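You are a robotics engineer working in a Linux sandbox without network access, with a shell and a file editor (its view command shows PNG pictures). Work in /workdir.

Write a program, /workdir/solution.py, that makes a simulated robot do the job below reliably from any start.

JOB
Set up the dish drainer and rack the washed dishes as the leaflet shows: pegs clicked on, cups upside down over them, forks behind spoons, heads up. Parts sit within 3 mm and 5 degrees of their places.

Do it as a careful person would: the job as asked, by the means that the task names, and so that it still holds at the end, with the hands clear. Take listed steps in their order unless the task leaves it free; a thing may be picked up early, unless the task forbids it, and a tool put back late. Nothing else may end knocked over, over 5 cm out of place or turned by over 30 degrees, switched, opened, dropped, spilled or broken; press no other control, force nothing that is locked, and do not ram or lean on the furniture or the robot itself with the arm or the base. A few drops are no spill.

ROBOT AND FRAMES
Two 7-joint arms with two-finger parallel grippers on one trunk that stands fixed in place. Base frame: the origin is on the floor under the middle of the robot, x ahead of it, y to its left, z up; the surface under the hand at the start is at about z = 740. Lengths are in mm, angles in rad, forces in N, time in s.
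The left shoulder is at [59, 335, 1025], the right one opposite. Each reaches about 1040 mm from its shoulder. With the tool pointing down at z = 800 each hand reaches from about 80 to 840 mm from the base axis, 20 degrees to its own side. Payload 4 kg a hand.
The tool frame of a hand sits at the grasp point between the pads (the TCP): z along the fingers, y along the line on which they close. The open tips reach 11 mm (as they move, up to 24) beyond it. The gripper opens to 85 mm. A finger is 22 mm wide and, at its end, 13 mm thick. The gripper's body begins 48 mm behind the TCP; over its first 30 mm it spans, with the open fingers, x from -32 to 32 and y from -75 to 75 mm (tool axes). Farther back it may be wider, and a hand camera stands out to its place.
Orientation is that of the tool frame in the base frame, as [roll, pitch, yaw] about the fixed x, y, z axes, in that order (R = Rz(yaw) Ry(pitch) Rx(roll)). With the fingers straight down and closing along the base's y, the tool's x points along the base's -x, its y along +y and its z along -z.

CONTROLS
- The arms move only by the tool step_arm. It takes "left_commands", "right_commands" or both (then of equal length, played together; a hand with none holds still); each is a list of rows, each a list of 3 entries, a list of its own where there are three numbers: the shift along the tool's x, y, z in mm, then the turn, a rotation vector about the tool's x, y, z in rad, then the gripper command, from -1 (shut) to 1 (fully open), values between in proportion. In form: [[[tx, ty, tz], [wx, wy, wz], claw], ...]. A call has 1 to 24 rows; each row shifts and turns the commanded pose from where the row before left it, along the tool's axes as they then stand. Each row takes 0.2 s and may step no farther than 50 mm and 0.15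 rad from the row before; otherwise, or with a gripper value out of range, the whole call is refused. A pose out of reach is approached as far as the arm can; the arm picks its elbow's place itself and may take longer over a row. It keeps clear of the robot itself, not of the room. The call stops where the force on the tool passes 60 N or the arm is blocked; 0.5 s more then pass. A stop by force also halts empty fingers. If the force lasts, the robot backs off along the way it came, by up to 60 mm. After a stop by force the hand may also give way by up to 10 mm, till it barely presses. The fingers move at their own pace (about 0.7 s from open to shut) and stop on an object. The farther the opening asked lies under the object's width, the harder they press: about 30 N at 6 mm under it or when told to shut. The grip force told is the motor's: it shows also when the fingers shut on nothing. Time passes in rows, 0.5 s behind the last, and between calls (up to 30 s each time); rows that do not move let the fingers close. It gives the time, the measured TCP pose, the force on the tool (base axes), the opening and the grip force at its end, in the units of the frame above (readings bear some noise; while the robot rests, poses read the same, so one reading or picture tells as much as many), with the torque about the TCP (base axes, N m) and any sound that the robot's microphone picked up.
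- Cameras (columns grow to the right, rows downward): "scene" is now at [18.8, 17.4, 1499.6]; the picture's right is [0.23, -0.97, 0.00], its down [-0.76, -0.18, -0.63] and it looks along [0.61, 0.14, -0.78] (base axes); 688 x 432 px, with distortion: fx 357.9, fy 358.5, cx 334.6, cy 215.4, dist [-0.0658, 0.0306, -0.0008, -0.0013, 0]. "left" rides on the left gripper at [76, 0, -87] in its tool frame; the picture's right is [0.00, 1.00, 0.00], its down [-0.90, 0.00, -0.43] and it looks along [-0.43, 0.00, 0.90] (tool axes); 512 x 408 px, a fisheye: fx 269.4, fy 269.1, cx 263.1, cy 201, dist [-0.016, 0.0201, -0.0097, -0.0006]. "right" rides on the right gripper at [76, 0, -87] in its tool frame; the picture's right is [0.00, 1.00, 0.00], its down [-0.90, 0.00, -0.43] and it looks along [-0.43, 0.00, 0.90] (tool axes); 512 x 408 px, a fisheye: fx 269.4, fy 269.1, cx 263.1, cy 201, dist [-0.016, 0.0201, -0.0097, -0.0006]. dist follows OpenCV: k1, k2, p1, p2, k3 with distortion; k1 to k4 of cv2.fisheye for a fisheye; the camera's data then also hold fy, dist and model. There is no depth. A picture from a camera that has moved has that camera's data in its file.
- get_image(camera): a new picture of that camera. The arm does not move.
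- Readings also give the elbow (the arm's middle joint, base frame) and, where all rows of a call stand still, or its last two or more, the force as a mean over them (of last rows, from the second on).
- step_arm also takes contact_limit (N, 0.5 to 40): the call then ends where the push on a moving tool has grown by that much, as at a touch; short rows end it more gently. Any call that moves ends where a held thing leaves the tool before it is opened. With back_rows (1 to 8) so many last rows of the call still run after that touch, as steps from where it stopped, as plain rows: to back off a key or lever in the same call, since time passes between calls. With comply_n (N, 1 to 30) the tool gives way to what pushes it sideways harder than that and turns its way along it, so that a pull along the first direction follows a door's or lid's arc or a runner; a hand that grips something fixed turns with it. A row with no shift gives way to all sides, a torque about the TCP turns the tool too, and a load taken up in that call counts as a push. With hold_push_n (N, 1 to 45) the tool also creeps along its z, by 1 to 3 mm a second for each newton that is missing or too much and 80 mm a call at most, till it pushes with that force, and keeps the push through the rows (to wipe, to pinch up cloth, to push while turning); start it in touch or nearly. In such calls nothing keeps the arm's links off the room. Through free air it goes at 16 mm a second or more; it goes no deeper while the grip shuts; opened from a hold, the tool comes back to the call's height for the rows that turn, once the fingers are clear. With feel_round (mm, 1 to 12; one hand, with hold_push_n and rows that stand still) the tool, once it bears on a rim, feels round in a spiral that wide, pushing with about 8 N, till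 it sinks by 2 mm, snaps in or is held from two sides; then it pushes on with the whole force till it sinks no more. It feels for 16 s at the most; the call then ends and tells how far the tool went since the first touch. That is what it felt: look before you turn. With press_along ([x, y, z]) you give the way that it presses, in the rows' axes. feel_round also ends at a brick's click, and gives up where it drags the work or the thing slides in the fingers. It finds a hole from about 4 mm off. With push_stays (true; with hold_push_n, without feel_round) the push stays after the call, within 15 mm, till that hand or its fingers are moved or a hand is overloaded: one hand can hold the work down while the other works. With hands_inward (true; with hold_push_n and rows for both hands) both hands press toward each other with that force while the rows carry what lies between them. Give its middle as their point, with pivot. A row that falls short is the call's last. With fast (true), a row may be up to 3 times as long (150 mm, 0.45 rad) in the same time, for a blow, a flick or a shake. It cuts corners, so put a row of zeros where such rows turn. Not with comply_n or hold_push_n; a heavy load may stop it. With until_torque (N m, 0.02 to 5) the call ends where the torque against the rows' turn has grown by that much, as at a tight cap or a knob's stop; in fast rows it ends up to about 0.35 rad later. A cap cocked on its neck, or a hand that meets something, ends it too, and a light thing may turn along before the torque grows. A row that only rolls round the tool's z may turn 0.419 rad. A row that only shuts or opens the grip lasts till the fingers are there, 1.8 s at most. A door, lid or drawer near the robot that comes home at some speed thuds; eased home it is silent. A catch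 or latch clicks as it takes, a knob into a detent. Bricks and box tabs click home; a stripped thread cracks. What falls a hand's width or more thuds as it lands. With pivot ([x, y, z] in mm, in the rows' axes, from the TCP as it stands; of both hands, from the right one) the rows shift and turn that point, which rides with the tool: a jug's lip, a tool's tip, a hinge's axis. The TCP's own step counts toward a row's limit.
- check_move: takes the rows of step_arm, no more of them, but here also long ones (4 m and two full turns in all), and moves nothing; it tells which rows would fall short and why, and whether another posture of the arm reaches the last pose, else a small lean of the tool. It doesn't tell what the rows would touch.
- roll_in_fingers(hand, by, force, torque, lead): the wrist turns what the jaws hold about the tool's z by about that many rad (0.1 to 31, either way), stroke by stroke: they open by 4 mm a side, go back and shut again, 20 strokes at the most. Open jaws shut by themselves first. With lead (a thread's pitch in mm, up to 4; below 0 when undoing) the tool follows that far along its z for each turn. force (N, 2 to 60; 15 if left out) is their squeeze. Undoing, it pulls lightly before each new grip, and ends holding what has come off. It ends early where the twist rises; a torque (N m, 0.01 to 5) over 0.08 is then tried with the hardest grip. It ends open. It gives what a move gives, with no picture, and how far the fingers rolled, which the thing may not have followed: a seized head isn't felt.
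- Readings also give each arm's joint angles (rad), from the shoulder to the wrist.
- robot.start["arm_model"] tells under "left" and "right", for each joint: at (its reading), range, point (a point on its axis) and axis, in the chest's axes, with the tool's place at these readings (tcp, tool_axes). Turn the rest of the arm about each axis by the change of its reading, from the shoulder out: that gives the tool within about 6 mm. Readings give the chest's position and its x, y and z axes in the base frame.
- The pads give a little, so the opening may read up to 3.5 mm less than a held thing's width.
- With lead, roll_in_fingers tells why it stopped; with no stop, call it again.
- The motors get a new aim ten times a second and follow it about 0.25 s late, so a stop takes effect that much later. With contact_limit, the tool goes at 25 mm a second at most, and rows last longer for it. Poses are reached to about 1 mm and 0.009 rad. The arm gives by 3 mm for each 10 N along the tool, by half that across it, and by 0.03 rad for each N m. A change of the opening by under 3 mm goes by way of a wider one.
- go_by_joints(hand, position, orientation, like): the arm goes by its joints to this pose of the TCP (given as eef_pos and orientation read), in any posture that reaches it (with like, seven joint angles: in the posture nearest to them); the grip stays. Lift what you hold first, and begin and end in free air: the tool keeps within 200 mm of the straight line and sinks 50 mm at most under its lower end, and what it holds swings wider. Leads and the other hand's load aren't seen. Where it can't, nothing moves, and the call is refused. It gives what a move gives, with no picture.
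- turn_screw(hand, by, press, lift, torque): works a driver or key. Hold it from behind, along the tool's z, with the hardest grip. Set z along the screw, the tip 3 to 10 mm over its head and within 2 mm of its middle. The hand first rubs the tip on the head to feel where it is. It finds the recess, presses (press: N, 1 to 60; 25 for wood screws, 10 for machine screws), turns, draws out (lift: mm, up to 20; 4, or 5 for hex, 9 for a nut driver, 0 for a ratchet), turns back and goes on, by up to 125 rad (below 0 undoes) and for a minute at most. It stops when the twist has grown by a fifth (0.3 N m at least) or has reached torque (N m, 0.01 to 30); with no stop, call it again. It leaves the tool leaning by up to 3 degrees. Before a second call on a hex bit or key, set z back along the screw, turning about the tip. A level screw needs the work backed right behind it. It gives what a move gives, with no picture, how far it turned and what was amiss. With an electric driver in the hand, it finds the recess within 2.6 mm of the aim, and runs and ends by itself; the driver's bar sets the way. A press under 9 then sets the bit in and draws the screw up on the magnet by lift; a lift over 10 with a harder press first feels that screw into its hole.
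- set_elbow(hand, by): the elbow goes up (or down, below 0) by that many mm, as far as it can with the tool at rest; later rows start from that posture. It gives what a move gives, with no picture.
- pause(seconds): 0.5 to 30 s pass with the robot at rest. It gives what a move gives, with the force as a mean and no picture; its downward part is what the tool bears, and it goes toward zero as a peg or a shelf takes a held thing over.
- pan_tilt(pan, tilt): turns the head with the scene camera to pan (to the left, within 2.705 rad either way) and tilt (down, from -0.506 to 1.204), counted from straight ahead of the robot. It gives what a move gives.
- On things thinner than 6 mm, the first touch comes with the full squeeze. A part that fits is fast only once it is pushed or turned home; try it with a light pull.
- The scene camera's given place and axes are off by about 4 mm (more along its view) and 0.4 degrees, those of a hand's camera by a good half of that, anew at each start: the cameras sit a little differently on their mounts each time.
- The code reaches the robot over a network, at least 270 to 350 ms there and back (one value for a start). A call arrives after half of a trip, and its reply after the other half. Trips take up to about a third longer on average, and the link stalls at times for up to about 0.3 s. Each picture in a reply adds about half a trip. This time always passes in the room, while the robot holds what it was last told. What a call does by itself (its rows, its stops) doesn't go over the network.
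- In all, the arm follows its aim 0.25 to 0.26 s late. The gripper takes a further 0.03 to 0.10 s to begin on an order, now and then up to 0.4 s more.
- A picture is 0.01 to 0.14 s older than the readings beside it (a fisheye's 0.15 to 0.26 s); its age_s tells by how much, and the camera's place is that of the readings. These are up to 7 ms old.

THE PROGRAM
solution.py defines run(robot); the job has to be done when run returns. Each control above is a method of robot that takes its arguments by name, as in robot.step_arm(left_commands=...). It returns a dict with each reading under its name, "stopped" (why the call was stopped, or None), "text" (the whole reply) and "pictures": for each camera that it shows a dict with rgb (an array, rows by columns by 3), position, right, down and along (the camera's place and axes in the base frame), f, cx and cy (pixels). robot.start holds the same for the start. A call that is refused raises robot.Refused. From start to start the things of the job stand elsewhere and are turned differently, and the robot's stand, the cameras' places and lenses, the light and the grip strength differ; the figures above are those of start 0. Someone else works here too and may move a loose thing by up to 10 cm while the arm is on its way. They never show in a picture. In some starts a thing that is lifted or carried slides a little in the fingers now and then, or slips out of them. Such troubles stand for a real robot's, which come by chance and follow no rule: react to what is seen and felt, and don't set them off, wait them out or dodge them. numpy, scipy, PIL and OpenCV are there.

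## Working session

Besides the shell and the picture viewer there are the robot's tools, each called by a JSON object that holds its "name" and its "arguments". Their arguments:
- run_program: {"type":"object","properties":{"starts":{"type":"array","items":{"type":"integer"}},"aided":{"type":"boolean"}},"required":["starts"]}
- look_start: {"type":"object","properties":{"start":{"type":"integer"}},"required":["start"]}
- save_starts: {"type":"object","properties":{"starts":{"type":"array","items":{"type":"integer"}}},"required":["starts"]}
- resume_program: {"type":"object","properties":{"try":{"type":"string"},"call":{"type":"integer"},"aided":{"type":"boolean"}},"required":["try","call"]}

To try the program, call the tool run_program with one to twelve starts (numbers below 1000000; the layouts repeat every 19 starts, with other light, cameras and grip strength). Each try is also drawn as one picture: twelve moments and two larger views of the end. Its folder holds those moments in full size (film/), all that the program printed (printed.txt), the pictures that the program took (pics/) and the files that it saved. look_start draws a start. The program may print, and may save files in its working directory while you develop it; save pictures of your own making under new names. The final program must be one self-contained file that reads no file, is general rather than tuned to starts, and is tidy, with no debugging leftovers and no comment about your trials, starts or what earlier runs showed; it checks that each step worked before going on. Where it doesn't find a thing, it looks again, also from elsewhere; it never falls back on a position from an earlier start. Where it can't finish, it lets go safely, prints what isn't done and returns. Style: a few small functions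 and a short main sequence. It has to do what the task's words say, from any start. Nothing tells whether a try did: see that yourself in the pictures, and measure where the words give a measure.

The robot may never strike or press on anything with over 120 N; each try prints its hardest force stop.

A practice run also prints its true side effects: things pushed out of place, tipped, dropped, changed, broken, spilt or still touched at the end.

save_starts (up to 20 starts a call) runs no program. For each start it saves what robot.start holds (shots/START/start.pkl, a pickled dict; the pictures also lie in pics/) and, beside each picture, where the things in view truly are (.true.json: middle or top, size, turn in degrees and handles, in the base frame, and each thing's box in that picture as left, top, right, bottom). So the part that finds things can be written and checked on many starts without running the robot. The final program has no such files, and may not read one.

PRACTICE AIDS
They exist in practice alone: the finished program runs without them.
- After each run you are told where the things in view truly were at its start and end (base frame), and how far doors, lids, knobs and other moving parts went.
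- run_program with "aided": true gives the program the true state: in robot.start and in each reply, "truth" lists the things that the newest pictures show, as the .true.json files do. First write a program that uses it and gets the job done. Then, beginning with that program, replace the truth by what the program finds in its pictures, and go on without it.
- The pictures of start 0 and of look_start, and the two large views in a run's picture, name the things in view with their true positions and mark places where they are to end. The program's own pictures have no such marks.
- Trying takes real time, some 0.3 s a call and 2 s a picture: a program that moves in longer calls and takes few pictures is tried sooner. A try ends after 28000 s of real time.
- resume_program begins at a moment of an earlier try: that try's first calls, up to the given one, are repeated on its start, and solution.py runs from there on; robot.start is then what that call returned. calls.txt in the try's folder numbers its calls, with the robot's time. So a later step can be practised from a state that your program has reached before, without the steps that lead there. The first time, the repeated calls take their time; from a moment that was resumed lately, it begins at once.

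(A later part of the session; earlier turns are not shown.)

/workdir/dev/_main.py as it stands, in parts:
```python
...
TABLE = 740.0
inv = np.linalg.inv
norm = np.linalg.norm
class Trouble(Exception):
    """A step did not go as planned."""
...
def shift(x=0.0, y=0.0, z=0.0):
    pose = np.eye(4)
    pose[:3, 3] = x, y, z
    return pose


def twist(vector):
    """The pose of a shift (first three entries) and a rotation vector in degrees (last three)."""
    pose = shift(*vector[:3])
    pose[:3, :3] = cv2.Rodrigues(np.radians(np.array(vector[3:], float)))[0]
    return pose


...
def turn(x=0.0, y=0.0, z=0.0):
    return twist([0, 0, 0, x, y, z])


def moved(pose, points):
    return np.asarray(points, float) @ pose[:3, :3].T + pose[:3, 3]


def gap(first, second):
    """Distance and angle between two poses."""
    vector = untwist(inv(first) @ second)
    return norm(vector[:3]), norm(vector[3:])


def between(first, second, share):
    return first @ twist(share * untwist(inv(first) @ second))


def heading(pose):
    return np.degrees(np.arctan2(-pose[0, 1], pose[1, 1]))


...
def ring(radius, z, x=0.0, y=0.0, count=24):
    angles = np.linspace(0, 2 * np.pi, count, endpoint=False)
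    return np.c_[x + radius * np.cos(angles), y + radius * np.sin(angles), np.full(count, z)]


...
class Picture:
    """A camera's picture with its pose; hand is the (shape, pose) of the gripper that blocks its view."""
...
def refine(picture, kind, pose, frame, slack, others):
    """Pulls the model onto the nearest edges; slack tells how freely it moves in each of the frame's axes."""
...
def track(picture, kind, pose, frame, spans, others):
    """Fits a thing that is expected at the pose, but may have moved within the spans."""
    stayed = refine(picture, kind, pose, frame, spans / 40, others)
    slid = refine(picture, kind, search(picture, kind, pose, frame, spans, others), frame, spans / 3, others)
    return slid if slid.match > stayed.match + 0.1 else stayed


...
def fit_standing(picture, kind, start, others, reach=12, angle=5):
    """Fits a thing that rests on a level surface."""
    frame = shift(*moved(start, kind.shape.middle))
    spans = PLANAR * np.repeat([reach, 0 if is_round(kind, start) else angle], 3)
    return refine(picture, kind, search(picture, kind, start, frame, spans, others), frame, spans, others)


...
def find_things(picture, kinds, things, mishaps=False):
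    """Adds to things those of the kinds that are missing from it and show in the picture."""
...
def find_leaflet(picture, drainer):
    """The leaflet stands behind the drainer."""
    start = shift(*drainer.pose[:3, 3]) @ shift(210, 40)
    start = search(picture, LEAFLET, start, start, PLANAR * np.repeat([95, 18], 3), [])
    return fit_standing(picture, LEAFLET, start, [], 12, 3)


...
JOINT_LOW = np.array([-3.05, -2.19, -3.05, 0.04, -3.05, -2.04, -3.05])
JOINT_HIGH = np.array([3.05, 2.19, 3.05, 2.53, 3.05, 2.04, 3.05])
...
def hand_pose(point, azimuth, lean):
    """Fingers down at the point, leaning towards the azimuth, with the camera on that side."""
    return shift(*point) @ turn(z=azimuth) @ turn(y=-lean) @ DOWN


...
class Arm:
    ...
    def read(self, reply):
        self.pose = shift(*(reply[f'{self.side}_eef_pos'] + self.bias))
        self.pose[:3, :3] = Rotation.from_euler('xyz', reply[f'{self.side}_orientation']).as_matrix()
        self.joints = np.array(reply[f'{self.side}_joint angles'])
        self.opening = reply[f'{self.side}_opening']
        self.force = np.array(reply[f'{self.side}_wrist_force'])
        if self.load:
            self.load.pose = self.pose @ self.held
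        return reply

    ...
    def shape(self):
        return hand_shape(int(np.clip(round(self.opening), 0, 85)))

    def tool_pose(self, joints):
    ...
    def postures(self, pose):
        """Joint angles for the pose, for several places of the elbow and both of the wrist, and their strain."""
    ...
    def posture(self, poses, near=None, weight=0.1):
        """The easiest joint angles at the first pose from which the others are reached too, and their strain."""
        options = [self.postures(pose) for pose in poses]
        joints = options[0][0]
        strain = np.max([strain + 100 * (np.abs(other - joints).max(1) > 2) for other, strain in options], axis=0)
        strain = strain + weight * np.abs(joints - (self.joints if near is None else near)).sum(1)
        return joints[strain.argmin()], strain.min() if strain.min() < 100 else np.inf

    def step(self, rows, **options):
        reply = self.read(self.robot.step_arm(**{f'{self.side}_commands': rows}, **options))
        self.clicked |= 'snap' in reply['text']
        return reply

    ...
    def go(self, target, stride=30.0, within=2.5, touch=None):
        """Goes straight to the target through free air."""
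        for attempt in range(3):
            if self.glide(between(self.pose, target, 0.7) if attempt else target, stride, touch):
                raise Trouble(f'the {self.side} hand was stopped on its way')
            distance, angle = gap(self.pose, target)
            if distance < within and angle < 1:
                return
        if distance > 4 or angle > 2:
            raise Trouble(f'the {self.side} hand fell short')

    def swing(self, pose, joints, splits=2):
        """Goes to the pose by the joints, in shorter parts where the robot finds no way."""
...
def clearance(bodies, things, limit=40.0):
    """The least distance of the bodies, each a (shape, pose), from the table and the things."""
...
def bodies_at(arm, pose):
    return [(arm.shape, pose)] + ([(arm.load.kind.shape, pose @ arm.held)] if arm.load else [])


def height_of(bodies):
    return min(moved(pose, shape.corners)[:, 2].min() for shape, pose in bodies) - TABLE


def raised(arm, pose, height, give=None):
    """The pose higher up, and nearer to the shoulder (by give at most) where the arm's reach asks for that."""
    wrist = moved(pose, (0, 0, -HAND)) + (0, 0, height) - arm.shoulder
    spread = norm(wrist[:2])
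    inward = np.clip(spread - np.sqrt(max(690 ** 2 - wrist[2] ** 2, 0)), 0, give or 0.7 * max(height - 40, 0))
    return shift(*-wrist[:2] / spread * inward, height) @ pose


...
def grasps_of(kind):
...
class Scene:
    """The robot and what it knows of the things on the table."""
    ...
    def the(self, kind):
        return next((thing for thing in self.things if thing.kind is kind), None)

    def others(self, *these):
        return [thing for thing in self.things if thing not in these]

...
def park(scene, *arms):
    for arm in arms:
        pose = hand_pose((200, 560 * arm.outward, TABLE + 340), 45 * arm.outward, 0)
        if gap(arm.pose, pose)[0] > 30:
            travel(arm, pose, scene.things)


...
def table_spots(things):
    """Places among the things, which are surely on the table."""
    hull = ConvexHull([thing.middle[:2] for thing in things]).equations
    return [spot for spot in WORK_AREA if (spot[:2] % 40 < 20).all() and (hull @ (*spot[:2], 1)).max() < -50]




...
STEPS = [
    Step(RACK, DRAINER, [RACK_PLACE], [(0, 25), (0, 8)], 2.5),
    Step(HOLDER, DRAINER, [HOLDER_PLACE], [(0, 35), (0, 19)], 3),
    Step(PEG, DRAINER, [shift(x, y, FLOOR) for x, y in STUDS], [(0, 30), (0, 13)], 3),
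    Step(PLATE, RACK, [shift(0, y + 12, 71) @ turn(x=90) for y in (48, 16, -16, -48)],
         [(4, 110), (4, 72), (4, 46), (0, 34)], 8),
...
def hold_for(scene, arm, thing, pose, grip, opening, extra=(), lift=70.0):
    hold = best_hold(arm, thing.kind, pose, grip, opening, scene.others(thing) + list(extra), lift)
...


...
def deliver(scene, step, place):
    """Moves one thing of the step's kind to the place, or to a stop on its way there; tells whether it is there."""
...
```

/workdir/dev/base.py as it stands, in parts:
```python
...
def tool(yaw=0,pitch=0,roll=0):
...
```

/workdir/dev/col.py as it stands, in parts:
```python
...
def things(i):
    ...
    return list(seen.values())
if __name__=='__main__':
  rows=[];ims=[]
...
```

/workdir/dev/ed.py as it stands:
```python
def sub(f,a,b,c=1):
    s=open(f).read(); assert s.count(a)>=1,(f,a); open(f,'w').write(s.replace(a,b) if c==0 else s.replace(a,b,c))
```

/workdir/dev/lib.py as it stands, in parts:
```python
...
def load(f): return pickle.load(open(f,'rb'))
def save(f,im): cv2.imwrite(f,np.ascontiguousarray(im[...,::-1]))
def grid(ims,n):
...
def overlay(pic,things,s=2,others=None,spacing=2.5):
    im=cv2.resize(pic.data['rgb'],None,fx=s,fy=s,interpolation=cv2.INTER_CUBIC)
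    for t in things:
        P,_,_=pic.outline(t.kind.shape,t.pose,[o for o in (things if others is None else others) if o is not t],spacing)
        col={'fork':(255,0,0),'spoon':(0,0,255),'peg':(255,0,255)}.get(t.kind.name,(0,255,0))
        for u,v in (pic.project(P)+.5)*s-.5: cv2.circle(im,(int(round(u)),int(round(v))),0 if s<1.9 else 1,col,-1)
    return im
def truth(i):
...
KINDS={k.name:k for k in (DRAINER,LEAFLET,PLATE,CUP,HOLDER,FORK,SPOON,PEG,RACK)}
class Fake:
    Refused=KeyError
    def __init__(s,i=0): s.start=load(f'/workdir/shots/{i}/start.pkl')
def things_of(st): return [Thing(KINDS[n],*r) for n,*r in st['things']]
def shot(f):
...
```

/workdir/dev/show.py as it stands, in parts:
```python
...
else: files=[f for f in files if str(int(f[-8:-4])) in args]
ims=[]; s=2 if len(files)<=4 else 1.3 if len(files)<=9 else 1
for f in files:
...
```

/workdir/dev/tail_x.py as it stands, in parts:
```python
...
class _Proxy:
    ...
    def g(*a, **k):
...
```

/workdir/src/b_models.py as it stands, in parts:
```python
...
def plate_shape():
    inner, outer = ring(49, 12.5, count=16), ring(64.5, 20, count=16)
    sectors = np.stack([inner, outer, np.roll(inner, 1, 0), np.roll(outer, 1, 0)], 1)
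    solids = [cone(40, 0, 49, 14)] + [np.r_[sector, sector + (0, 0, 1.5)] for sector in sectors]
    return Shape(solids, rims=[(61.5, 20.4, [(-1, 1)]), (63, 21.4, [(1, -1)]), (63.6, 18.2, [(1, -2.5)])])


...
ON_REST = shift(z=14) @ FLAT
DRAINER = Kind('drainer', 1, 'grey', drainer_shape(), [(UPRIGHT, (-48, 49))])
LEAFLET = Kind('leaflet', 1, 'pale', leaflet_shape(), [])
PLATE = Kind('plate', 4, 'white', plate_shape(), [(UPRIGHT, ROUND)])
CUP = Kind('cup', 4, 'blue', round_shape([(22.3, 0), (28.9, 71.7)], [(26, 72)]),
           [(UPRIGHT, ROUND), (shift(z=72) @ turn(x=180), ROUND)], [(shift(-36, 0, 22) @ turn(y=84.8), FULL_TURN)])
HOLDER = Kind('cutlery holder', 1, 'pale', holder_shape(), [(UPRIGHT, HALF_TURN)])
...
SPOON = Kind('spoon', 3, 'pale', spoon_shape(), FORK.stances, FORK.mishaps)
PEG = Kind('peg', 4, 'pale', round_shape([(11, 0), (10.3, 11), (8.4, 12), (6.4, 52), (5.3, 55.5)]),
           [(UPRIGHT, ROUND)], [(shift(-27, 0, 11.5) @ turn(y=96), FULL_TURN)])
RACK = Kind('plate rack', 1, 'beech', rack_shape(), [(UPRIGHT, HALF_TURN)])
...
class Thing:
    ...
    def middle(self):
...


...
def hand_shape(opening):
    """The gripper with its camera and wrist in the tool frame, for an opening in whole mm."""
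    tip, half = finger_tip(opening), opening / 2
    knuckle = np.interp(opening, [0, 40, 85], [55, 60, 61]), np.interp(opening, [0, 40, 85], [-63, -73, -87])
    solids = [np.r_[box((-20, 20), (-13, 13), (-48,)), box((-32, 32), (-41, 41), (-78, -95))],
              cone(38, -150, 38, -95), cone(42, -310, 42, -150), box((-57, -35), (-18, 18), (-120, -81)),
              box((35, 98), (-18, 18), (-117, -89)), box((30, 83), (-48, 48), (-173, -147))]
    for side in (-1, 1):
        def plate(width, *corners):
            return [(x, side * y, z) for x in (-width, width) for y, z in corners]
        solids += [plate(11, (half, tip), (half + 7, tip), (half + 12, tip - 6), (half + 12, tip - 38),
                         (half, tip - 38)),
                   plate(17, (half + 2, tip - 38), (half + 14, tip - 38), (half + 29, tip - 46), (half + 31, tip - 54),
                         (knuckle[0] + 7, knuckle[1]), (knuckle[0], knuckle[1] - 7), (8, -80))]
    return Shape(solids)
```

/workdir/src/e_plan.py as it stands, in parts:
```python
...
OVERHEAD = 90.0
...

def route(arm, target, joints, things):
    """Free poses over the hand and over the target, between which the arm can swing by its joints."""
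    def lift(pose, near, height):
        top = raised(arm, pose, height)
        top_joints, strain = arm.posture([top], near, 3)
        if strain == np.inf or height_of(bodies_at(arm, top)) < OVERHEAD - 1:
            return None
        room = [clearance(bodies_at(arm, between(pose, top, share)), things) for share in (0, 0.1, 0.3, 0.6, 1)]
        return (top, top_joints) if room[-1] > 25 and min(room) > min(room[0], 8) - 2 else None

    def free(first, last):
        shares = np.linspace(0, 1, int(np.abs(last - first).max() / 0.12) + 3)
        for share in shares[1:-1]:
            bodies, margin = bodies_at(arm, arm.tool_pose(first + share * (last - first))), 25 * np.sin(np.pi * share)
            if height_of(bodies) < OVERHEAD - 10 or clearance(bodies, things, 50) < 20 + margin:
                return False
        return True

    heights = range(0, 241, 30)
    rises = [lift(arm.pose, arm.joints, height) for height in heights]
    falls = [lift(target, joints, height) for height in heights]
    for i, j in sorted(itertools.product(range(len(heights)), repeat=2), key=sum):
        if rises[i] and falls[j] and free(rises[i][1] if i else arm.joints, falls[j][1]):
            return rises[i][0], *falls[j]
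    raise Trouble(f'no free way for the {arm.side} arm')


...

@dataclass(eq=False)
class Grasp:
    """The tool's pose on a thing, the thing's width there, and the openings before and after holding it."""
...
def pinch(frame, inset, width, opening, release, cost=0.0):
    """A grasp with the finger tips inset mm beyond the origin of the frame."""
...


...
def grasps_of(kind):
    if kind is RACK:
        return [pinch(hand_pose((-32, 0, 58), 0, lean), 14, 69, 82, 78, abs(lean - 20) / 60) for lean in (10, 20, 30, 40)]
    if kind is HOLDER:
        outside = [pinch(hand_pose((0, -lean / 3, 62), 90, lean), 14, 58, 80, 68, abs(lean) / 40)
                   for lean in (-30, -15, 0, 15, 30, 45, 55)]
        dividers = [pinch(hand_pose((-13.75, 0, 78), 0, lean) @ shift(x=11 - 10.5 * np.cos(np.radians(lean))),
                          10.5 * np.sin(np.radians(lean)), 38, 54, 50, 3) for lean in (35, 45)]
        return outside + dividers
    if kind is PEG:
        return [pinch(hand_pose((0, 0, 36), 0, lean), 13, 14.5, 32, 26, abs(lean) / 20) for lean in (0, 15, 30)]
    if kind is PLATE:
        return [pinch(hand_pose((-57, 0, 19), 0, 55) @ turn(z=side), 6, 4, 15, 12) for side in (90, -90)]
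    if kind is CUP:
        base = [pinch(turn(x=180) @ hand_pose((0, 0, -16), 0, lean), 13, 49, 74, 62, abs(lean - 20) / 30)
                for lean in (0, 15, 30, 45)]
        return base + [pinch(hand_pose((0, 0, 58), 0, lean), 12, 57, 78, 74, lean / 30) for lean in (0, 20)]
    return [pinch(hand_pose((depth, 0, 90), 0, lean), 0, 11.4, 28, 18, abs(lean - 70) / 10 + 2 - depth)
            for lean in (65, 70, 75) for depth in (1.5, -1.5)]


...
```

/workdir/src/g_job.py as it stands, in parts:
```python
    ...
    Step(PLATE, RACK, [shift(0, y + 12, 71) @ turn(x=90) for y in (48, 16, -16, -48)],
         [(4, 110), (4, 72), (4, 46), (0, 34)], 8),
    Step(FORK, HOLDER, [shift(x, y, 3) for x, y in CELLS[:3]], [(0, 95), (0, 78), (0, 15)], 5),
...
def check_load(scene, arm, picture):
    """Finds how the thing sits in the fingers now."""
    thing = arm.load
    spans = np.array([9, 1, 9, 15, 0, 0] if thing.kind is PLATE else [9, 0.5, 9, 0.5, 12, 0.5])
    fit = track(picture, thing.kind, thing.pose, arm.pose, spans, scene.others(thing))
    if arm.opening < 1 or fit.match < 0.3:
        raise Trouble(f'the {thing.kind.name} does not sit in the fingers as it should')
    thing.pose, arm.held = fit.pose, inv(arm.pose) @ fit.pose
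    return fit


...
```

{"name": "resume_program", "arguments": {"try": "013_start2", "call": 204}}

```text
start 2: the program ran to its end; ended at 658 s after 95 calls; force stops 0; side effects: none; picture: runs/015_start2/film.png
truly, at the start (base frame, mm): dish drainer middle [536.0, 111.0, 752.0], turned -95.0 degrees; plate rack middle [336.0, 222.0, 778.0], turned -97.0 degrees; small plate middle [386.0, 446.0, 752.0], turned 175.0 degrees; small plate middle [427.0, 624.0, 752.0], turned 71.0 degrees; small plate middle [589.0, 395.0, 752.0], turned -34.0 degrees; small plate middle [714.0, 592.0, 752.0], turned -120.0 degrees; juice cup middle [499.0, -127.0, 776.0], turned -90.0 degrees; juice cup middle [492.0, -225.0, 776.0], turned -86.0 degrees; juice cup middle [491.0, -326.0, 776.0], turned -96.0 degrees; juice cup middle [598.0, -302.0, 776.0], turned -86.0 degrees; cutlery holder middle [632.0, -132.0, 779.0], turned 7.0 degrees; fork middle [362.0, -125.0, 758.0], turned 82.0 degrees; fork middle [344.0, -250.0, 758.0], turned 82.0 degrees; fork middle [338.0, -291.0, 758.0], turned 82.0 degrees; spoon middle [356.0, -167.0, 758.0], turned 82.0 degrees; spoon middle [350.0, -208.0, 758.0], turned 82.0 degrees
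truly, at the end (base frame, mm): dish drainer middle [536.0, 111.0, 752.0], turned -95.0 degrees; plate rack middle [591.0, 181.0, 786.0], turned 85.0 degrees; small plate middle [596.0, 230.0, 820.0], turned -5.0 degrees; small plate middle [427.0, 624.0, 752.0], turned 71.0 degrees; small plate middle [589.0, 395.0, 752.0], turned -34.0 degrees; small plate middle [714.0, 592.0, 752.0], turned -120.0 degrees; juice cup middle [499.0, -127.0, 776.0], turned -90.0 degrees; juice cup middle [492.0, -225.0, 776.0], turned -86.0 degrees; juice cup middle [491.0, -326.0, 776.0], turned -96.0 degrees; juice cup middle [598.0, -302.0, 776.0], turned -86.0 degrees; cutlery holder middle [577.0, 21.0, 787.0], turned 85.0 degrees; fork middle [362.0, -125.0, 758.0], turned 82.0 degrees; fork middle [344.0, -250.0, 758.0], turned 82.0 degrees; fork middle [338.0, -291.0, 758.0], turned 82.0 degrees; spoon middle [356.0, -167.0, 758.0], turned 82.0 degrees; spoon middle [350.0, -208.0, 758.0], turned 82.0 degrees
[214 517s] probe 15 55 14.1 model height 4.8 4.6 tcp z 31.2 30.6 [-1.3 -1.4 11.8] [-460.   80.  -20.] lever -35
[223 531s] probe 15 50 14.0 model height 2.1 1.7 tcp z 28.7 28.0 [-1.  -3.2 12.7] [-230.   20.  -10.] lever -11
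[232 546s] probe 15 45 15.3 model height 2.0 -1.4 tcp z 29.3 25.9 [ 1.2 -3.5  4.8] [-80.  40.   0.] lever 2
[241 560s] probe 15 38 15.1 model height 1.4 -0.7 tcp z 29.3 27.2 [-1.7 -4.1  7.6] [-60.  80.  30.] lever 7
[250 574s] probe 15 62 13.4 model height 9.2 9.2 tcp z 34.9 34.1 [-0.2 -0.3 13.4] [-340.   40.  -10.] lever -25
[259 588s] probe 15 70 13.5 model height 1.6 1.3 tcp z 38.6 37.7 [-1.4 -2.8 12.5] [-370.    0.   20.] lever -21
[268 602s] probe 30 60 29.2 model height 7.1 6.9 tcp z 39.2 38.6 [-0.8 -2.  11.7] [-480.   30.  -30.] lever -34
[277 616s] probe 5 60 5.3 model height 8.0 7.9 tcp z 30.1 29.6 [-3.4 -2.  10. ] [-320.  100.  -70.] lever -26
[286 631s] probe 60 60 59.6 model height 4.4 3.6 tcp z 47.1 46.2 [-1.4  0.   9.6] [-500.  -10.   10.] lever -52
[297 655s] probe 15 0 15.3 model height 0.2 0.2 tcp z 24.4 24.3 [-1.1  1.8 12.2] [ 10. 100.  10.] lever -3
```

```bash
cd /workdir; python - <<'E'
import sys; sys.path.insert(0,'dev')
from ed import sub
sub('src/b_models.py',"""        solids += [plate(11, (half, tip), (half + 7, tip), (half + 12, tip - 6), (half + 12, tip - 38),
                         (half, tip - 38)),
                   plate(17, (half + 2, tip - 38), (half + 14, tip - 38), (half + 29, tip - 46), (half + 31, tip - 54),
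                         (knuckle[0] + 7, knuckle[1]), (knuckle[0], knuckle[1] - 7), (8, -80))]""",
"""        solids += [plate(11, (half, tip), (half + 9.5, tip), (half + 13, tip - 6), (half + 13, tip - 38),
                         (half, tip - 38)),
                   plate(17, (half + 2, tip - 38), (half + 13, tip - 30), (half + 37, tip - 33),
                         (knuckle[0] + 7, knuckle[1]), (knuckle[0], knuckle[1] - 7), (8, -80))]""")
sub('src/e_plan.py',"pinch(hand_pose((-57, 0, 19), 0, 55) @ turn(z=side), 6, 4, 15, 12)","pinch(hand_pose((-58, 0, 19), 0, 50) @ turn(z=side), 5, 4, 15, 12)")
sub('src/g_job.py',"(0, 34)], 8)","(0, 34)], 12)")
sub('src/g_job.py',"[9, 1, 9, 15, 0, 0]","[9, 1, 9, 18, 0, 0]")
sub('dev/show.py',"s=2 if len(files)<=4 else 1.3 if len(files)<=9 else 1","s=2 if len(files)<=1 else 1.4 if len(files)<=4 else 1")
sub('dev/lib.py',"0 if s<1.9 else 1","0 if s<1.3 else 1")
E
python dev/show.py 13 191 196 204;  python dev/build.py --ck runs/013_start2/ck0204.pkl --n 5
```

```text
(no output)
```

View /workdir/out/a.png

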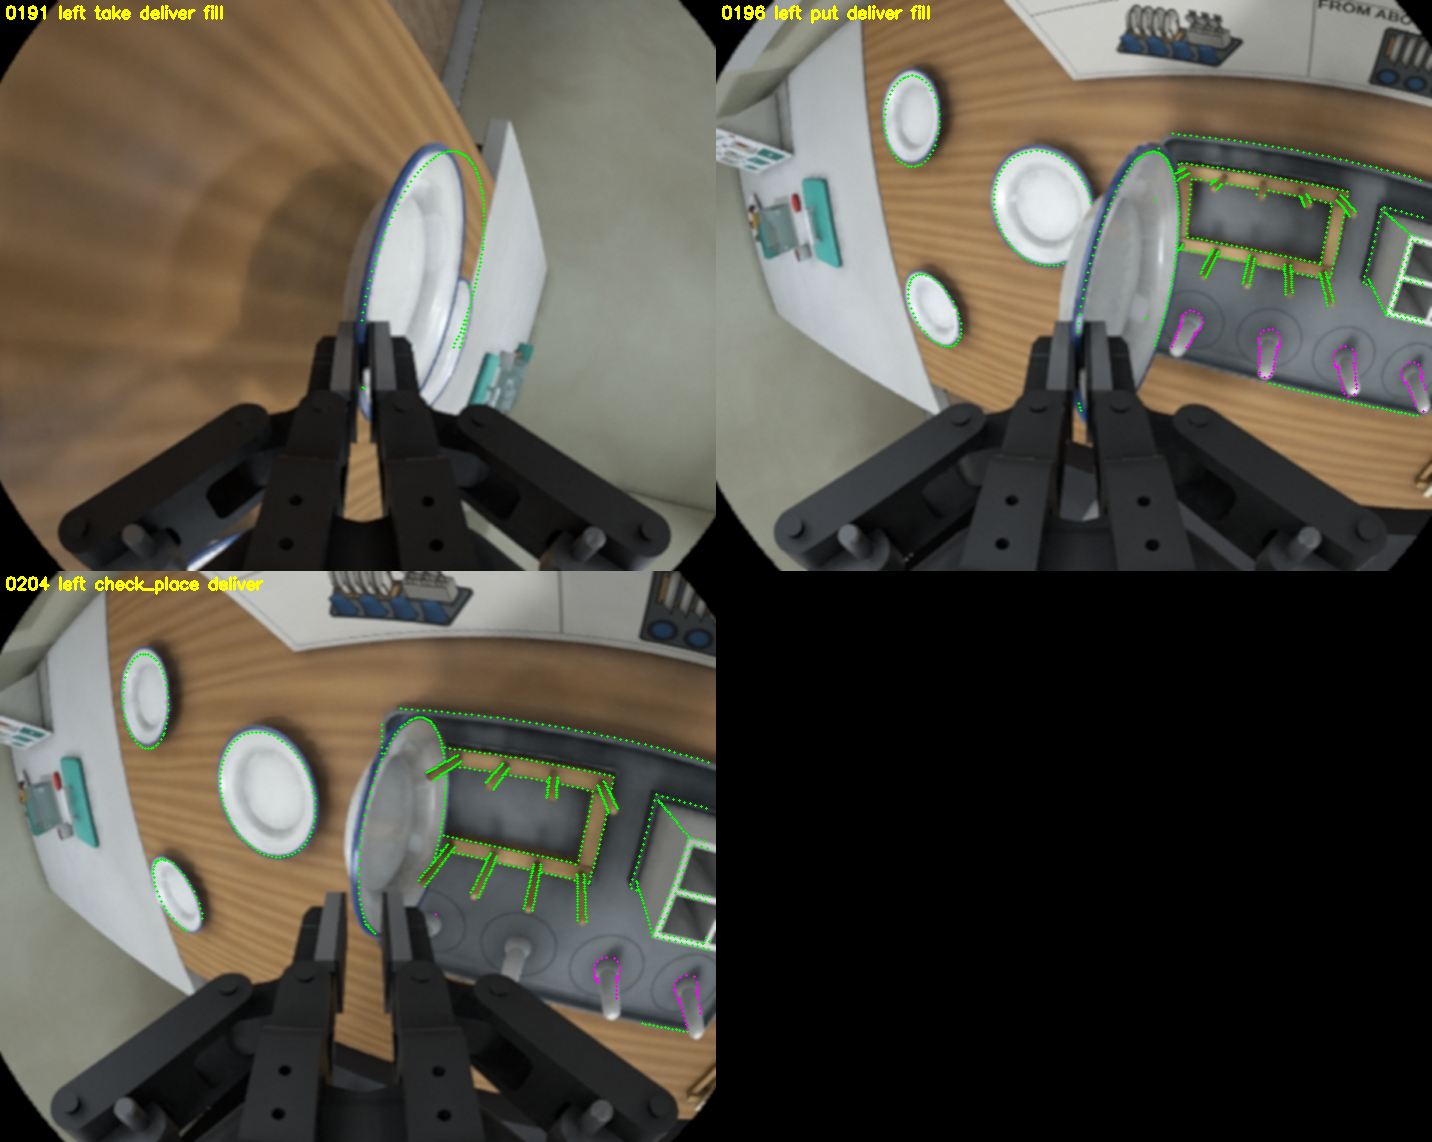

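{"name": "resume_program", "arguments": {"try": "013_start2", "call": 204}}

```text
start 2: the program ran to its end; ended at 578 s after 40 calls; force stops 0; side effects: dr plate4 is still touched; picture: runs/016_start2/film.png
truly, at the start (base frame, mm): dish drainer middle [536.0, 111.0, 752.0], turned -95.0 degrees; plate rack middle [336.0, 222.0, 778.0], turned -97.0 degrees; small plate middle [386.0, 446.0, 752.0], turned 175.0 degrees; small plate middle [427.0, 624.0, 752.0], turned 71.0 degrees; small plate middle [589.0, 395.0, 752.0], turned -34.0 degrees; small plate middle [714.0, 592.0, 752.0], turned -120.0 degrees; juice cup middle [499.0, -127.0, 776.0], turned -90.0 degrees; juice cup middle [492.0, -225.0, 776.0], turned -86.0 degrees; juice cup middle [491.0, -326.0, 776.0], turned -96.0 degrees; juice cup middle [598.0, -302.0, 776.0], turned -86.0 degrees; cutlery holder middle [632.0, -132.0, 779.0], turned 7.0 degrees; fork middle [362.0, -125.0, 758.0], turned 82.0 degrees; fork middle [344.0, -250.0, 758.0], turned 82.0 degrees; fork middle [338.0, -291.0, 758.0], turned 82.0 degrees; spoon middle [356.0, -167.0, 758.0], turned 82.0 degrees; spoon middle [350.0, -208.0, 758.0], turned 82.0 degrees
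truly, at the end (base frame, mm): dish drainer middle [536.0, 111.0, 752.0], turned -95.0 degrees; plate rack middle [591.0, 181.0, 786.0], turned 85.0 degrees; small plate middle [596.0, 230.0, 820.0], turned -5.0 degrees; small plate middle [592.0, 198.0, 820.0], turned 176.0 degrees; small plate middle [589.0, 395.0, 752.0], turned -34.0 degrees; small plate middle [713.0, 594.0, 783.0], turned -120.0 degrees; juice cup middle [499.0, -127.0, 776.0], turned -90.0 degrees; juice cup middle [492.0, -225.0, 776.0], turned -86.0 degrees; juice cup middle [491.0, -326.0, 776.0], turned -96.0 degrees; juice cup middle [598.0, -302.0, 776.0], turned -86.0 degrees; cutlery holder middle [577.0, 21.0, 787.0], turned 85.0 degrees; fork middle [362.0, -125.0, 758.0], turned 82.0 degrees; fork middle [344.0, -250.0, 758.0], turned 82.0 degrees; fork middle [338.0, -291.0, 758.0], turned 82.0 degrees; spoon middle [356.0, -167.0, 758.0], turned 82.0 degrees; spoon middle [350.0, -208.0, 758.0], turned 82.0 degrees
[205 0s] checkpoint real 3s
[205 0s] PLAN plate@[425. 619. 751.] left grasp 1 cost 3.7  None 3s
[210 512s]   review plate:5.3
[212 515s]   review plate:0.1
[215 520s]   closed 6.3 of 4 slide [ 0.2 -0.   0.1  0.   0.1 -0. ] F [0.6 0.4 2.1]
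[217 522s]   load [ 0.3  1.6 -5.8 11.9  0.   0. ] match 0.80 view 0.66 open 4.7
[222 538s]   load [-0.3  1.2  0.6  0.5 -0.  -0. ] match 0.91 view 0.67 open 4.7
[222 538s]   host [ 1.   0.9 -0.   0.  -0.   0. ] match 0.87 view 0.56
[227 550s]   seat True from [ 0.5 -1.  33. ] to [ 0.9 -1.3  7.8] 0.2deg F [ 0.1  0.6 -0.2]
[230 553s]   place [-0.1 -0.   0.  -0.   0.   0. ] match 0.50 view 0.74 dr [ 1.1 -1.4  7.8]
[230 553s] checkpoint real 97s
[230 553s] PLAN plate@[707. 592. 751.] left grasp 1 cost 3.9  None 2s
[234 566s]   review plate:7.1
[236 568s]   review plate:0.9
[240 575s]   closed 6.2 of 4 slide [-0.  -0.  -0.9  0.  -0.1  0. ] F [-0.3 -0.6  2. ]
[243 578s]   load [-0.2  1.5 -1.5 10.7  0.   0. ] match 0.74 view 0.66 open 5.1
no free way for the left arm
 1448, in run
    if n < _COUNT and step.kind.name not in _SKIP: fill(sc, step, place); n += 1
                                                   ~~~~^^^^^^^^^^^^^^^^^
  File "solution.py", line 1416, in g
    r = f(*a, **k)
  File "solution.py", line 1347, in fill
    if deliver(scene, step, place):
       ~~~~~~~^^^^^^^^^^^^^^^^^^^^
  File "solution.py", line 1339, in deliver
    put(scene, arm, step, place)
    ~~~^^^^^^^^^^^^^^^^^^^^^^^^^
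  File "solution.py", line 1285, in put
    travel(arm, path[0], scene.things, joints)
    ~~~~~~^^^^^^^^^^^^^^^^^^^^^^^^^^^^^^^^^^^^
  File "solution.py", line 860, in travel
    rise, fall, fall_joints = route(arm, target, joints, things)
                              ~~~~~^^^^^^^^^^^^^^^^^^^^^^^^^^^^^
  File "solution.py", line 846, in route
    raise Trouble(f'no free way for the {arm.side} arm')
<run_path>.Trouble: no free way for the left arm
```

```bash
cd /workdir; python - <<'E'
import sys; sys.path.insert(0,'dev')
from lib import *
print([t for t in truth(2) if 'plate' in t['name']][:2])
p=shot('runs/016_start2/p0243.pkl'); t=p.load; tool=p.rec['tool']; others=[o for o in p.things if o is not t]
f=track(p,PLATE,t.pose,tool,np.array([9,1,9,18,0,0]),others)
print(t.middle, moved(f.pose,(0,0,11.5)), f.match, tool[:3,2])
print(moved(inv(tool),[713,594,783]),moved(inv(tool)@f.pose,(0,0,11.5)))
t.pose=f.pose
im=overlay(p,[t],4,spacing=6); save('out/a.png',im[350:1350,850:1450])
E
```

```text
[{'name': 'plate rack', 'centre': [336.0, 222.0, 778.0], 'size': [144.0, 76.0, 76.0], 'yaw': -97.0, 'tilt': 0, 'foot_top_z': [740.0, 816.0], 'box': [458, 37, 548, 122]}, {'name': 'small plate', 'centre': [386.0, 446.0, 752.0], 'size': [130.0, 130.0, 24.0], 'yaw': 175.0, 'tilt': 0, 'foot_top_z': [740.0, 764.0], 'box': [526, 85, 563, 154]}]
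[714.53 591.59 794.17] [710.98 594.91 784.02] 0.7413082978743757 [ 0.55 -0.55 -0.63]
[ 0.45 20.55 72.77] [-0.33 20.03 70.52]
```

View /workdir/out/a.png

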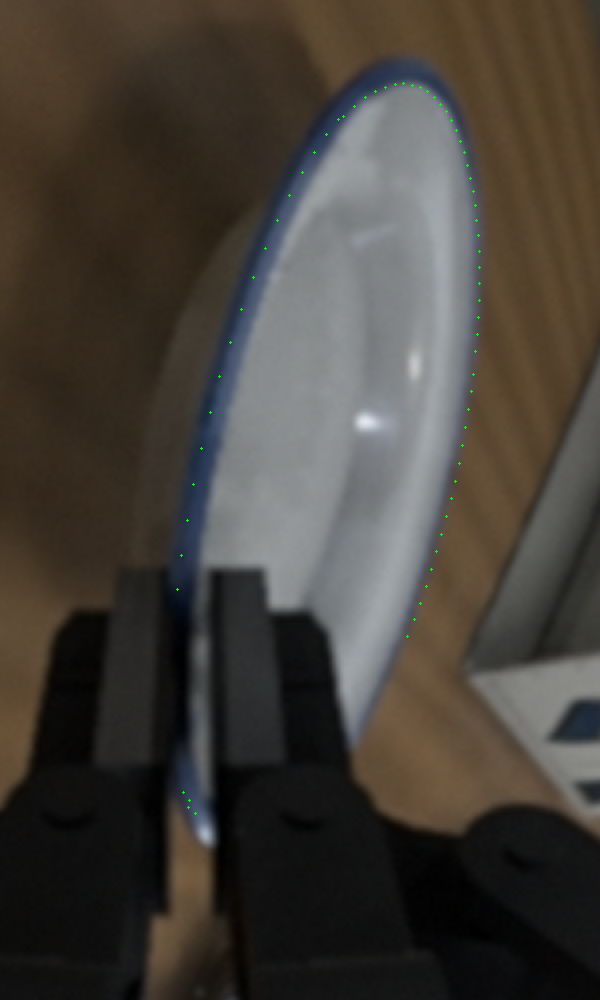

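```bash
cd /workdir; cat > dev/t2.py <<'E'
from lib import *
T=np.array([[386,446],[427,624],[589,395],[714,592]])
stand=[shot(f'runs/{f}.pkl') for f in ['011_start2/p0179','011_start2/p0181','012_start2/p0182','016_start2/p0210','016_start2/p0212','016_start2/p0234','016_start2/p0236','016_start2/p0230']]
hand=[shot(f'runs/{f}.pkl') for f in ['013_start2/p0191','013_start2/p0196','016_start2/p0217','016_start2/p0222','016_start2/p0243']]
for r1,z1,r2,z2,low in [(61.5,20.4,64.5,22.6,1),(61.5,20.4,64.5,22.6,0),(61.5,20.6,64.5,23.2,0),(62,20.6,64.5,23,0),(62,21,64.5,23,0),(61.2,20.4,64,23,0)]:
    n=np.array([z1-z2,r2-r1])
    PLATE.shape.rims=[(r1,z1,[n]),(r2,z2,[-n])]+[(63.6,18.2,[(1,-2.5)])]*low
    out=[];m=[]
    for p in stand:
        t=min([t for t in p.things if t.kind is PLATE and not t.placed and t.pose[2,2]>.99],key=lambda t:norm(t.middle-p.eye))
        r=fit_standing(p,PLATE,t.pose,[o for o in p.things if o is not t],14,8)
        d=r.pose[:2,3]-T; d=d[norm(d,axis=1).argmin()]; u=(t.middle-p.eye)[:2]; out.append(d@u/norm(u)); m.append(r.match)
    print((r1,z1,r2,z2,low),np.array(out).round(1),np.round(np.mean(m),2))
    for p in hand:
        t=p.load; tool=p.rec['tool']; others=[o for o in p.things if o is not t]
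        f=track(p,PLATE,t.pose@shift(),tool,np.array([9,1,9,18,0,0]),others); f=refine(p,PLATE,f.pose,tool,np.array([3,1,3,6,0,0]),others)
        print('   ',moved(inv(tool)@f.pose,(0,0,12)).round(1),round(f.match,2),end='')
    print()
E
python dev/t2.py
```

```text
(61.5, 20.4, 64.5, 22.6, 1) [-0.1  0.2  0.1 -1.5 -1.5  0.2  0.9  0.2] 0.74
    [-0.6 21.  74.3] 0.91    [ 0.3 19.3 64.1] 0.95    [ 0.7 19.2 67.9] 0.95    [ 0.4 19.2 67.7] 0.95    [-0.6 21.6 75.8] 0.73
(61.5, 20.4, 64.5, 22.6, 0) [-0.1  0.2  0.1 -1.5 -1.5  0.2  0.9  0.2] 0.74
    [-0.6 21.  74.3] 0.91    [ 0.3 19.3 64.1] 0.95    [ 0.7 19.2 67.9] 0.95    [ 0.4 19.2 67.7] 0.95    [-0.6 21.6 75.8] 0.73
(61.5, 20.6, 64.5, 23.2, 0) [-0.3 -0.3 -0.6 -1.5 -1.5 -0.   0.6 -0. ] 0.74
    [-0.6 20.8 74.9] 0.9    [ 0.2 19.1 65.1] 0.95    [ 0.6 19.2 69.5] 0.94    [ 0.3 19.1 68.7] 0.93    [-0.7 21.7 75.1] 0.9
(62, 20.6, 64.5, 23, 0) [ 0.2 -0.4 -0.6 -1.5 -1.5  0.5  0.7  0.4] 0.7
    [-0.3 19.4 67.9] 0.96    [-0.4 19.3 66.2] 0.95    [ 0.  19.3 70.4] 0.93    [-0.2 19.2 69.8] 0.93    [-1.  21.2 73.4] 0.9
(62, 21, 64.5, 23, 0) [-0.2 -0.8 -0.9 -1.5 -1.5  0.2  0.3 -0. ] 0.67
    [-0.3 19.1 67.4] 0.96    [-0.3 18.9 65.5] 0.95    [ 0.  19.  70.2] 0.94    [-0.2 18.9 69.2] 0.94    [-1.5 22.  77.7] 0.89
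(61.2, 20.4, 64, 23, 0) [-0.3 -0.3 -0.5 -1.5 -1.5 -0.1  0.5 -0. ] 0.72
    [-0.2 20.8 74.2] 0.91    [ 0.6 19.1 64.5] 0.95    [ 1.  19.2 68.7] 0.94    [ 0.7 19.1 68.1] 0.93    [-0.4 21.8 74.6] 0.89
```

```bash
cd /workdir; python - <<'E'
import sys; sys.path.insert(0,'dev')
from ed import sub
sub('src/b_models.py',"rims=[(61.5, 20.4, [(-1, 1)]), (63, 21.4, [(1, -1)]), (63.6, 18.2, [(1, -2.5)])]","rims=[(62, 20.6, [(-1, 1)]), (64.5, 23, [(1, -1)])]")
sub('src/b_models.py',"ring(49, 12.5, count=16), ring(64.5, 20, count=16)","ring(49, 12.5, count=16), ring(64.5, 20.5, count=16)")
sub('src/g_job.py',"(0, 34)], 12)","(0, 34)], 14)")
sub('src/g_job.py',"y + 12, 71)","y + 12, 72)")
E
cat > dev/dry.py <<'E'
"""Kinematic dry run: python dev/dry.py 0 1 2 ..."""
from lib import *
import _main as M, traceback, os
V=os.environ.get('V')
def layout(i):
    f=f'out/layout{i}.pkl'
    if os.path.exists(f): return [Thing(KINDS[n],p,pl) for n,p,pl in load(f)]
    T=[]; st=load(f'shots/{i}/start.pkl'); cut=[]
    for t in truth(i):
        x,y,z=t['centre']; n=t['name']; b=shift(x,y,TABLE)
        if n=='dish drainer': T.insert(0,Thing(DRAINER,b@turn(z=(t['yaw']+180)%180-90),True))
        elif n=='plate rack': T.append(Thing(RACK,b@turn(z=t['yaw']+90)))
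        elif n=='cutlery holder': T.append(Thing(HOLDER,b@turn(z=t['yaw']+90)))
        elif n=='small plate': T.append(Thing(PLATE,b))
        elif n=='juice cup': T.append(Thing(CUP,b@CUP.stances[t['tilt']>90][0]))
        elif n in('fork','spoon'): cut.append(Thing(KINDS[n],b@turn(z=t['yaw']-90)@ON_REST))
    cut.sort(key=lambda t:-t.middle[1])
    if len(cut)==5: cut.append(Thing(SPOON,shift(*cut[4].middle-cut[3].middle)@cut[4].pose))
    T+=cut; p=Picture(st['pictures']['scene'])
    T.append(Thing(LEAFLET,find_leaflet(p,T[0]).pose,True))
    find_things(p,[[PEG]],T)
    pickle.dump([(t.kind.name,t.pose,t.placed) for t in T],open(f,'wb')); return T
class Sim:
    class Refused(Exception): pass
    def __init__(s,i):
        s.start=load(f'shots/{i}/start.pkl'); s.r={k:v for k,v in s.start.items() if k!='pictures'}; s.r.update(stopped=None,text='snap'); s.t=0; s.low=99
    def set(s,a,pose,j):
        s.r[a.side+'_eef_pos']=pose[:3,3]; s.r[a.side+'_orientation']=Rotation.from_matrix(pose[:3,:3]).as_euler('xyz'); s.r[a.side+'_joint angles']=j
    def step_arm(s,**k):
        a=s.sc.arms['right_commands' in k]; pose=a.pose; j=a.joints
        for t,w,c in k[a.side+'_commands']:
            s.t+=.2
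            if any(t) or any(w):
                new=pose@twist([*t,*np.degrees(w)]); J,_=a.postures(new)
                ok=((J>JOINT_LOW-[1,0,1,0,1,0,1])&(J<JOINT_HIGH+[1,0,1,0,1,0,1])).all(1)
                d=np.where(ok,np.abs((J-j+np.pi)%(2*np.pi)-np.pi).sum(1),99)
                if d.min()>2.5: print('   fell short',a.side,new[:3,3],d.min(),j); break
                pose,j=new,J[d.argmin()]
        s.set(a,pose,j); s.r[a.side+'_opening']=(c+1)*42.5 if c>-1 else s.width; s.t+=1; return dict(s.r)
    def go_by_joints(s,hand,position,orientation,like):
        a=s.sc.arms[hand=='right']; pose=shift(*position); pose[:3,:3]=Rotation.from_euler('xyz',orientation).as_matrix()
        s.t+=np.abs(np.array(like)-a.joints).max()/.3+1; s.set(a,pose,np.array(like)); return dict(s.r)
def patch():
    M.Arm.look=lambda s:None
    for n in 'inspect check_host'.split(): setattr(M,n,lambda *a:None)
    def cl(sc,arm,p):
        if arm.load.kind is PLATE and not getattr(arm.load,'tilted',0):
            side=np.sign(arm.held[1,2]); f=shift(z=18); arm.held=f@turn(x=11*side)@inv(f)@arm.held; arm.load.tilted=1; arm.load.pose=arm.pose@arm.held
    M.check_load=cl
    def cp(sc,a,t,g): t.pose,t.placed=g,True
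    M.check_place=cp
    co=M.close_on
    def c2(arm,t,g): arm.robot.width=g.width; t.tilted=0; co(arm,t,g)
    M.close_on=c2
    def st(arm,t,step): arm.go(t); return True
    M.seat=st
    pf=M.plan_for
    def p2(*a):
        r=pf(*a); gs=grasps_of(r.thing.kind); LOG.append(f"{r.thing.kind.name[-4:]}:{r.arm.side[0]}{gs.index(r.grasp)}{'>%d'%gs.index(r.taker[1]) if r.taker else '+' if r.stop is not None else ''}={r.cost:.0f}"); return r
    M.plan_for=p2
LOG=[]
def dry(i):
    sim=Sim(i); sc=sim.sc=Scene(sim); sc.things=layout(i); sc.spots=table_spots(sc.things); t0=time.time(); LOG.clear(); fails=[]
    park(sc,*sc.arms)
    for step in STEPS:
        for place in step.places:
            loose=[t for t in sc.loose() if t.kind is step.kind]
            if not loose: sc.things.append(Thing(step.kind,sc.the(step.host).pose@place,True)); continue
            if os.environ.get('K') and step.kind.name not in os.environ['K'].split(','): loose[0].pose,loose[0].placed=sc.the(step.host).pose@place,True; continue
            try:
                for _ in range(3):
                    if M.deliver(sc,step,place): break
                else: raise Trouble('stopovers')
            except Trouble as e:
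                fails.append(f"{step.kind.name}[{[p is place for p in step.places].index(True)}] {e} in {[f.name for f in traceback.extract_tb(e.__traceback__)[2:]]}")
                pickle.dump(dict(things=[(t.kind.name,t.pose,t.placed) for t in sc.things],arms=[(a.pose,a.joints,a.opening,a.load and sc.things.index(a.load),a.held) for a in sc.arms]),open(f'out/fail{i}_{len(fails)}.pkl','wb'))
                t=next((a.load for a in sc.arms if a.load),loose[0])
                for a in sc.arms:
                    a.load=None; pose=hand_pose((200,560*a.outward,TABLE+340),45*a.outward,0); sim.set(a,pose,a.posture([pose],weight=0)[0]); a.read(sim.r)
                t.pose,t.placed=sc.the(step.host).pose@place,True
    print(f'== {i} tray {sc.things[0].middle[:2].round()} {heading(sc.things[0].pose):.0f} sim {sim.t:.0f}s real {time.time()-t0:.0f}s', ' '.join(LOG) if V else '', *['\n     FAIL '+f for f in fails],flush=True)
if __name__=='__main__':
    patch()
    for i in sys.argv[1:]: dry(int(i))
E
export OMP_NUM_THREADS=1 OPENBLAS_NUM_THREADS=1; (V=1 python dev/dry.py 2 > out/d1.txt 2>&1 &  sleep 1; V=1 python dev/dry.py 0 > out/d2.txt 2>&1; wait); cat out/d1.txt out/d2.txt
```

```text
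== 2 tray [536. 111.] -5 sim 831s real 90s rack:l0=1 lder:r2=0 peg:l0=1 peg:l0=1 peg:l0=1 peg:l1=2 late:l1=3 late:l1=4 late:l1=4 late:l1=4 fork:r2=4 fork:r2=6 fork:r2=6 poon:r2=4 poon:r4=8 poon:r4=8 cup:r1=1 cup:r1=1 cup:r4>1=7 cup:r4>1=6 
     FAIL plate[2] no free way for the left arm in ['put', 'travel', 'route'] 
     FAIL plate[3] no free way for the left arm in ['put', 'travel', 'route']
== 0 tray [737. 195.] -0 sim 819s real 76s rack:l0=0 lder:l7=4 peg:l0=0 peg:l0=0 peg:l0=0 peg:l0=1 late:l1=3 late:l0=3 late:l0=3 late:l0=4 fork:r2=4 fork:r2=5 fork:r2=6 poon:r2=3 poon:r4=8 poon:r4=7 cup:r1=0 cup:r2=1 cup:r4>2=7 cup:r5>1=7
```

```bash
cd /workdir; cat > dev/t3.py <<'E'
from dry import *
def restore(i,n):
    sim=Sim(i); sc=sim.sc=Scene(sim); d=load(f'out/fail{i}_{n}.pkl'); sc.things=[Thing(KINDS[n],p,pl) for n,p,pl in d['things']]
    for a,(a.pose,a.joints,a.opening,l,a.held) in zip(sc.arms,d['arms']): a.load=None if l is None else sc.things[l]
    return sc
if __name__=='__main__':
  sc=restore(2,1); arm=sc.arms[0]; step=STEPS[3]; things=sc.others(arm.load)
  hold=hold_for(sc,arm,arm.load,sc.the(RACK).pose@step.places[2],inv(arm.held),12); target=shift(z=110)@hold.pose
  print(arm.pose[:3,3],arm.pose[:3,2],arm.joints,'\n',target[:3,3],target[:3,2],hold.joints)
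  for pose,near in((arm.pose,arm.joints),(target,hold.joints)):
    for h in range(0,241,30):
        top=raised(arm,pose,h); j,s=arm.posture([top],near,3); print(h,j,round(s,1),round(height_of(bodies_at(arm,top))),[round(clearance(bodies_at(arm, between(pose, top, share)), things)) for share in (0, 0.1, 0.3, 0.6, 1)])
E
python dev/t3.py
```

```text
[662.67 643.33 811.24] [ 0.54 -0.54 -0.64] [-0.84  1.18  0.    0.99 -0.94  1.24  0.5 ] 
 [ 587.44  148.26 1004.54] [ 0.04  0.48 -0.87] [ 0.57  0.88  0.    1.11  0.45  1.42 -0.61]
0 [-0.84  1.18  0.    0.99 -0.94  1.24  0.5 ] 0.0 22 [22, 22, 22, 22, 22]
30 [-0.84  1.13  0.    0.99 -0.93  1.26  0.47] 0.4 52 [22, 25, 31, 40, 40]
60 [-0.84  1.09  0.    0.98 -0.92  1.29  0.42] 0.8 82 [22, 28, 40, 40, 40]
90 [-0.84  1.05  0.    0.96 -0.91  1.33  0.38] 1.2 112 [22, 31, 40, 40, 40]
120 [-0.84  1.01  0.    0.94 -0.9   1.37  0.33] 1.7 142 [22, 34, 40, 40, 40]
150 [-0.84  0.98 -0.    0.91 -0.89  1.41  0.28] 2.2 172 [22, 37, 40, 40, 40]
180 [-0.84  0.96 -0.    0.86 -0.88  1.45  0.22] 2.7 202 [22, 40, 40, 40, 40]
210 [-0.84  0.94 -0.    0.81 -0.87  1.5   0.16] 3.4 232 [22, 40, 40, 40, 40]
240 [-0.84  0.92  0.    0.74 -0.87  1.55  0.1 ] 4.1 262 [22, 40, 40, 40, 40]
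0 [ 0.57  0.8   0.    0.92  0.45  1.67 -0.49] 2.3 126 [6, 6, 6, 6, 6]
30 [ 0.57  0.79 -0.    0.84  0.45  1.75 -0.46] 3.3 156 [6, 8, 10, 14, 17]
60 [ 0.57  0.79  0.    0.74  0.46  1.84 -0.41] 4.6 186 [6, 11, 14, 18, 40]
90 [ 0.57  0.75 -0.    0.71  0.47  1.89 -0.38] 5.7 216 [6, 10, 15, 40, 40]
120 [ 0.57  0.7  -0.    0.71  0.48  1.94 -0.36] 6.5 246 [6, 12, 16, 40, 40]
150 [ 0.8   0.7   0.68  0.71  0.09  1.93 -0.12] 11.1 276 [6, 12, 22, 40, 40]
180 [ 0.18  0.86 -1.56  0.71  1.51  2.45 -0.64] inf 306 [6, 13, 40, 40, 40]
210 [ 0.16  0.8  -1.59  0.71  1.51  2.5  -0.62] inf 336 [6, 13, 40, 40, 40]
240 [ 0.13  0.75 -1.63  0.71  1.5   2.56 -0.6 ] inf 366 [6, 13, 40, 40, 40]
```

```bash
cd /workdir; python - <<'E'
import sys; sys.path.insert(0,'dev')
from ed import sub
s=open('src/e_plan.py').read()
a=s.index("def route("); b=s.index("@dataclass(eq=False)\nclass Grasp")
s=s[:a]+'''def is_clear(arm, start, end, things):
    """Whether the straight way is free, or at least not tighter than its start."""
    distance, angle = gap(start, end)
    length, done = distance + 4 * angle, 0.0
    room = clearance(bodies_at(arm, start), things)
    least = min(room, 8) - 2
    while done < length and room > least:
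        done = min(done + max(room, 5), length)
        room = clearance(bodies_at(arm, between(start, end, done / length)), things)
    return room > least


def route(arm, target, joints, things):
    """Free poses over the hand and over the target, between which the arm can swing by its joints."""
    @functools.cache
    def escape(end, height, inward):
        pose, near = (target, joints) if end else (arm.pose, arm.joints)
        towards = (arm.shoulder - pose[:3, 3])[:2]
        top = shift(*towards / norm(towards) * inward) @ raised(arm, pose, height)
        top_joints, strain = arm.posture([top], near, 3)
        if (strain < np.inf and height_of(bodies_at(arm, top)) > OVERHEAD - 1
                and clearance(bodies_at(arm, top), things) > 25 and is_clear(arm, pose, top, things)):
            return top, top_joints if end or height or inward else arm.joints

    def free(first, last):
        for share in np.linspace(0, 1, int(np.abs(last - first).max() / 0.1) + 3)[1:-1]:
            bodies, margin = bodies_at(arm, arm.tool_pose(first + share * (last - first))), 25 * np.sin(np.pi * share)
            if height_of(bodies) < OVERHEAD - 10 or clearance(bodies, things, 50) < 20 + margin:
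                return False
        return True

    offsets = list(itertools.product((0, 30, 60, 100, 150, 220), (0, 70, 160)))
    for first, last in sorted(itertools.product(offsets, repeat=2), key=lambda pair: sum(pair[0] + pair[1])):
        rise, fall = escape(0, *first), escape(1, *last)
        if rise and fall and free(rise[1], fall[1]):
            return rise[0], *fall
    raise Trouble(f'no free way for the {arm.side} arm')


def travel(arm, target, things, near=None):
    """Takes the hand, with what it holds, over the things to the target, in a posture near the given one."""
    things = [thing for thing in things if thing is not arm.load]
    joints, strain = arm.posture([target]) if near is None else arm.posture([target], near, 3)
    if strain == np.inf:
        raise Trouble(f"out of the {arm.side} arm's reach")
    distance, angle = gap(arm.pose, target)
    if distance < 100 and angle < 25 and np.abs(joints - arm.joints).max() < 0.7:
        if is_clear(arm, arm.pose, target, things) or is_clear(arm, target, arm.pose, things):
            return arm.go(target)
    rise, fall, fall_joints = route(arm, target, joints, things)
    if gap(arm.pose, rise)[0] > 1:
        arm.go(rise, within=6)
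    arm.swing(fall, fall_joints)
    if gap(fall, target)[0] > 1:
        arm.go(target)


'''+s[b:]
open('src/e_plan.py','w').write(s)
E
export OMP_NUM_THREADS=1 OPENBLAS_NUM_THREADS=1; (V=1 python dev/dry.py 2 1 3 4 5 6 7 8 9 > out/d1.txt 2>&1 &  sleep 1; V=1 python dev/dry.py 10 11 12 13 14 15 16 17 18 > out/d2.txt 2>&1 &) ; sleep 3
python - <<'E'
import sys; sys.path.insert(0,'dev')
from lib import *
import glob
ims=[]
for f in sorted(glob.glob('runs/008_start2/p00*.pkl'))[1:6:2]+['runs/016_start2/p0222.pkl']:
    p=shot(f); ims.append(cv2.resize(overlay(p,[t for t in p.things if t.kind is LEAFLET],1.4),(600,478)))
save('out/a.png',grid(ims,2))
E
```

```text
(no output)
```

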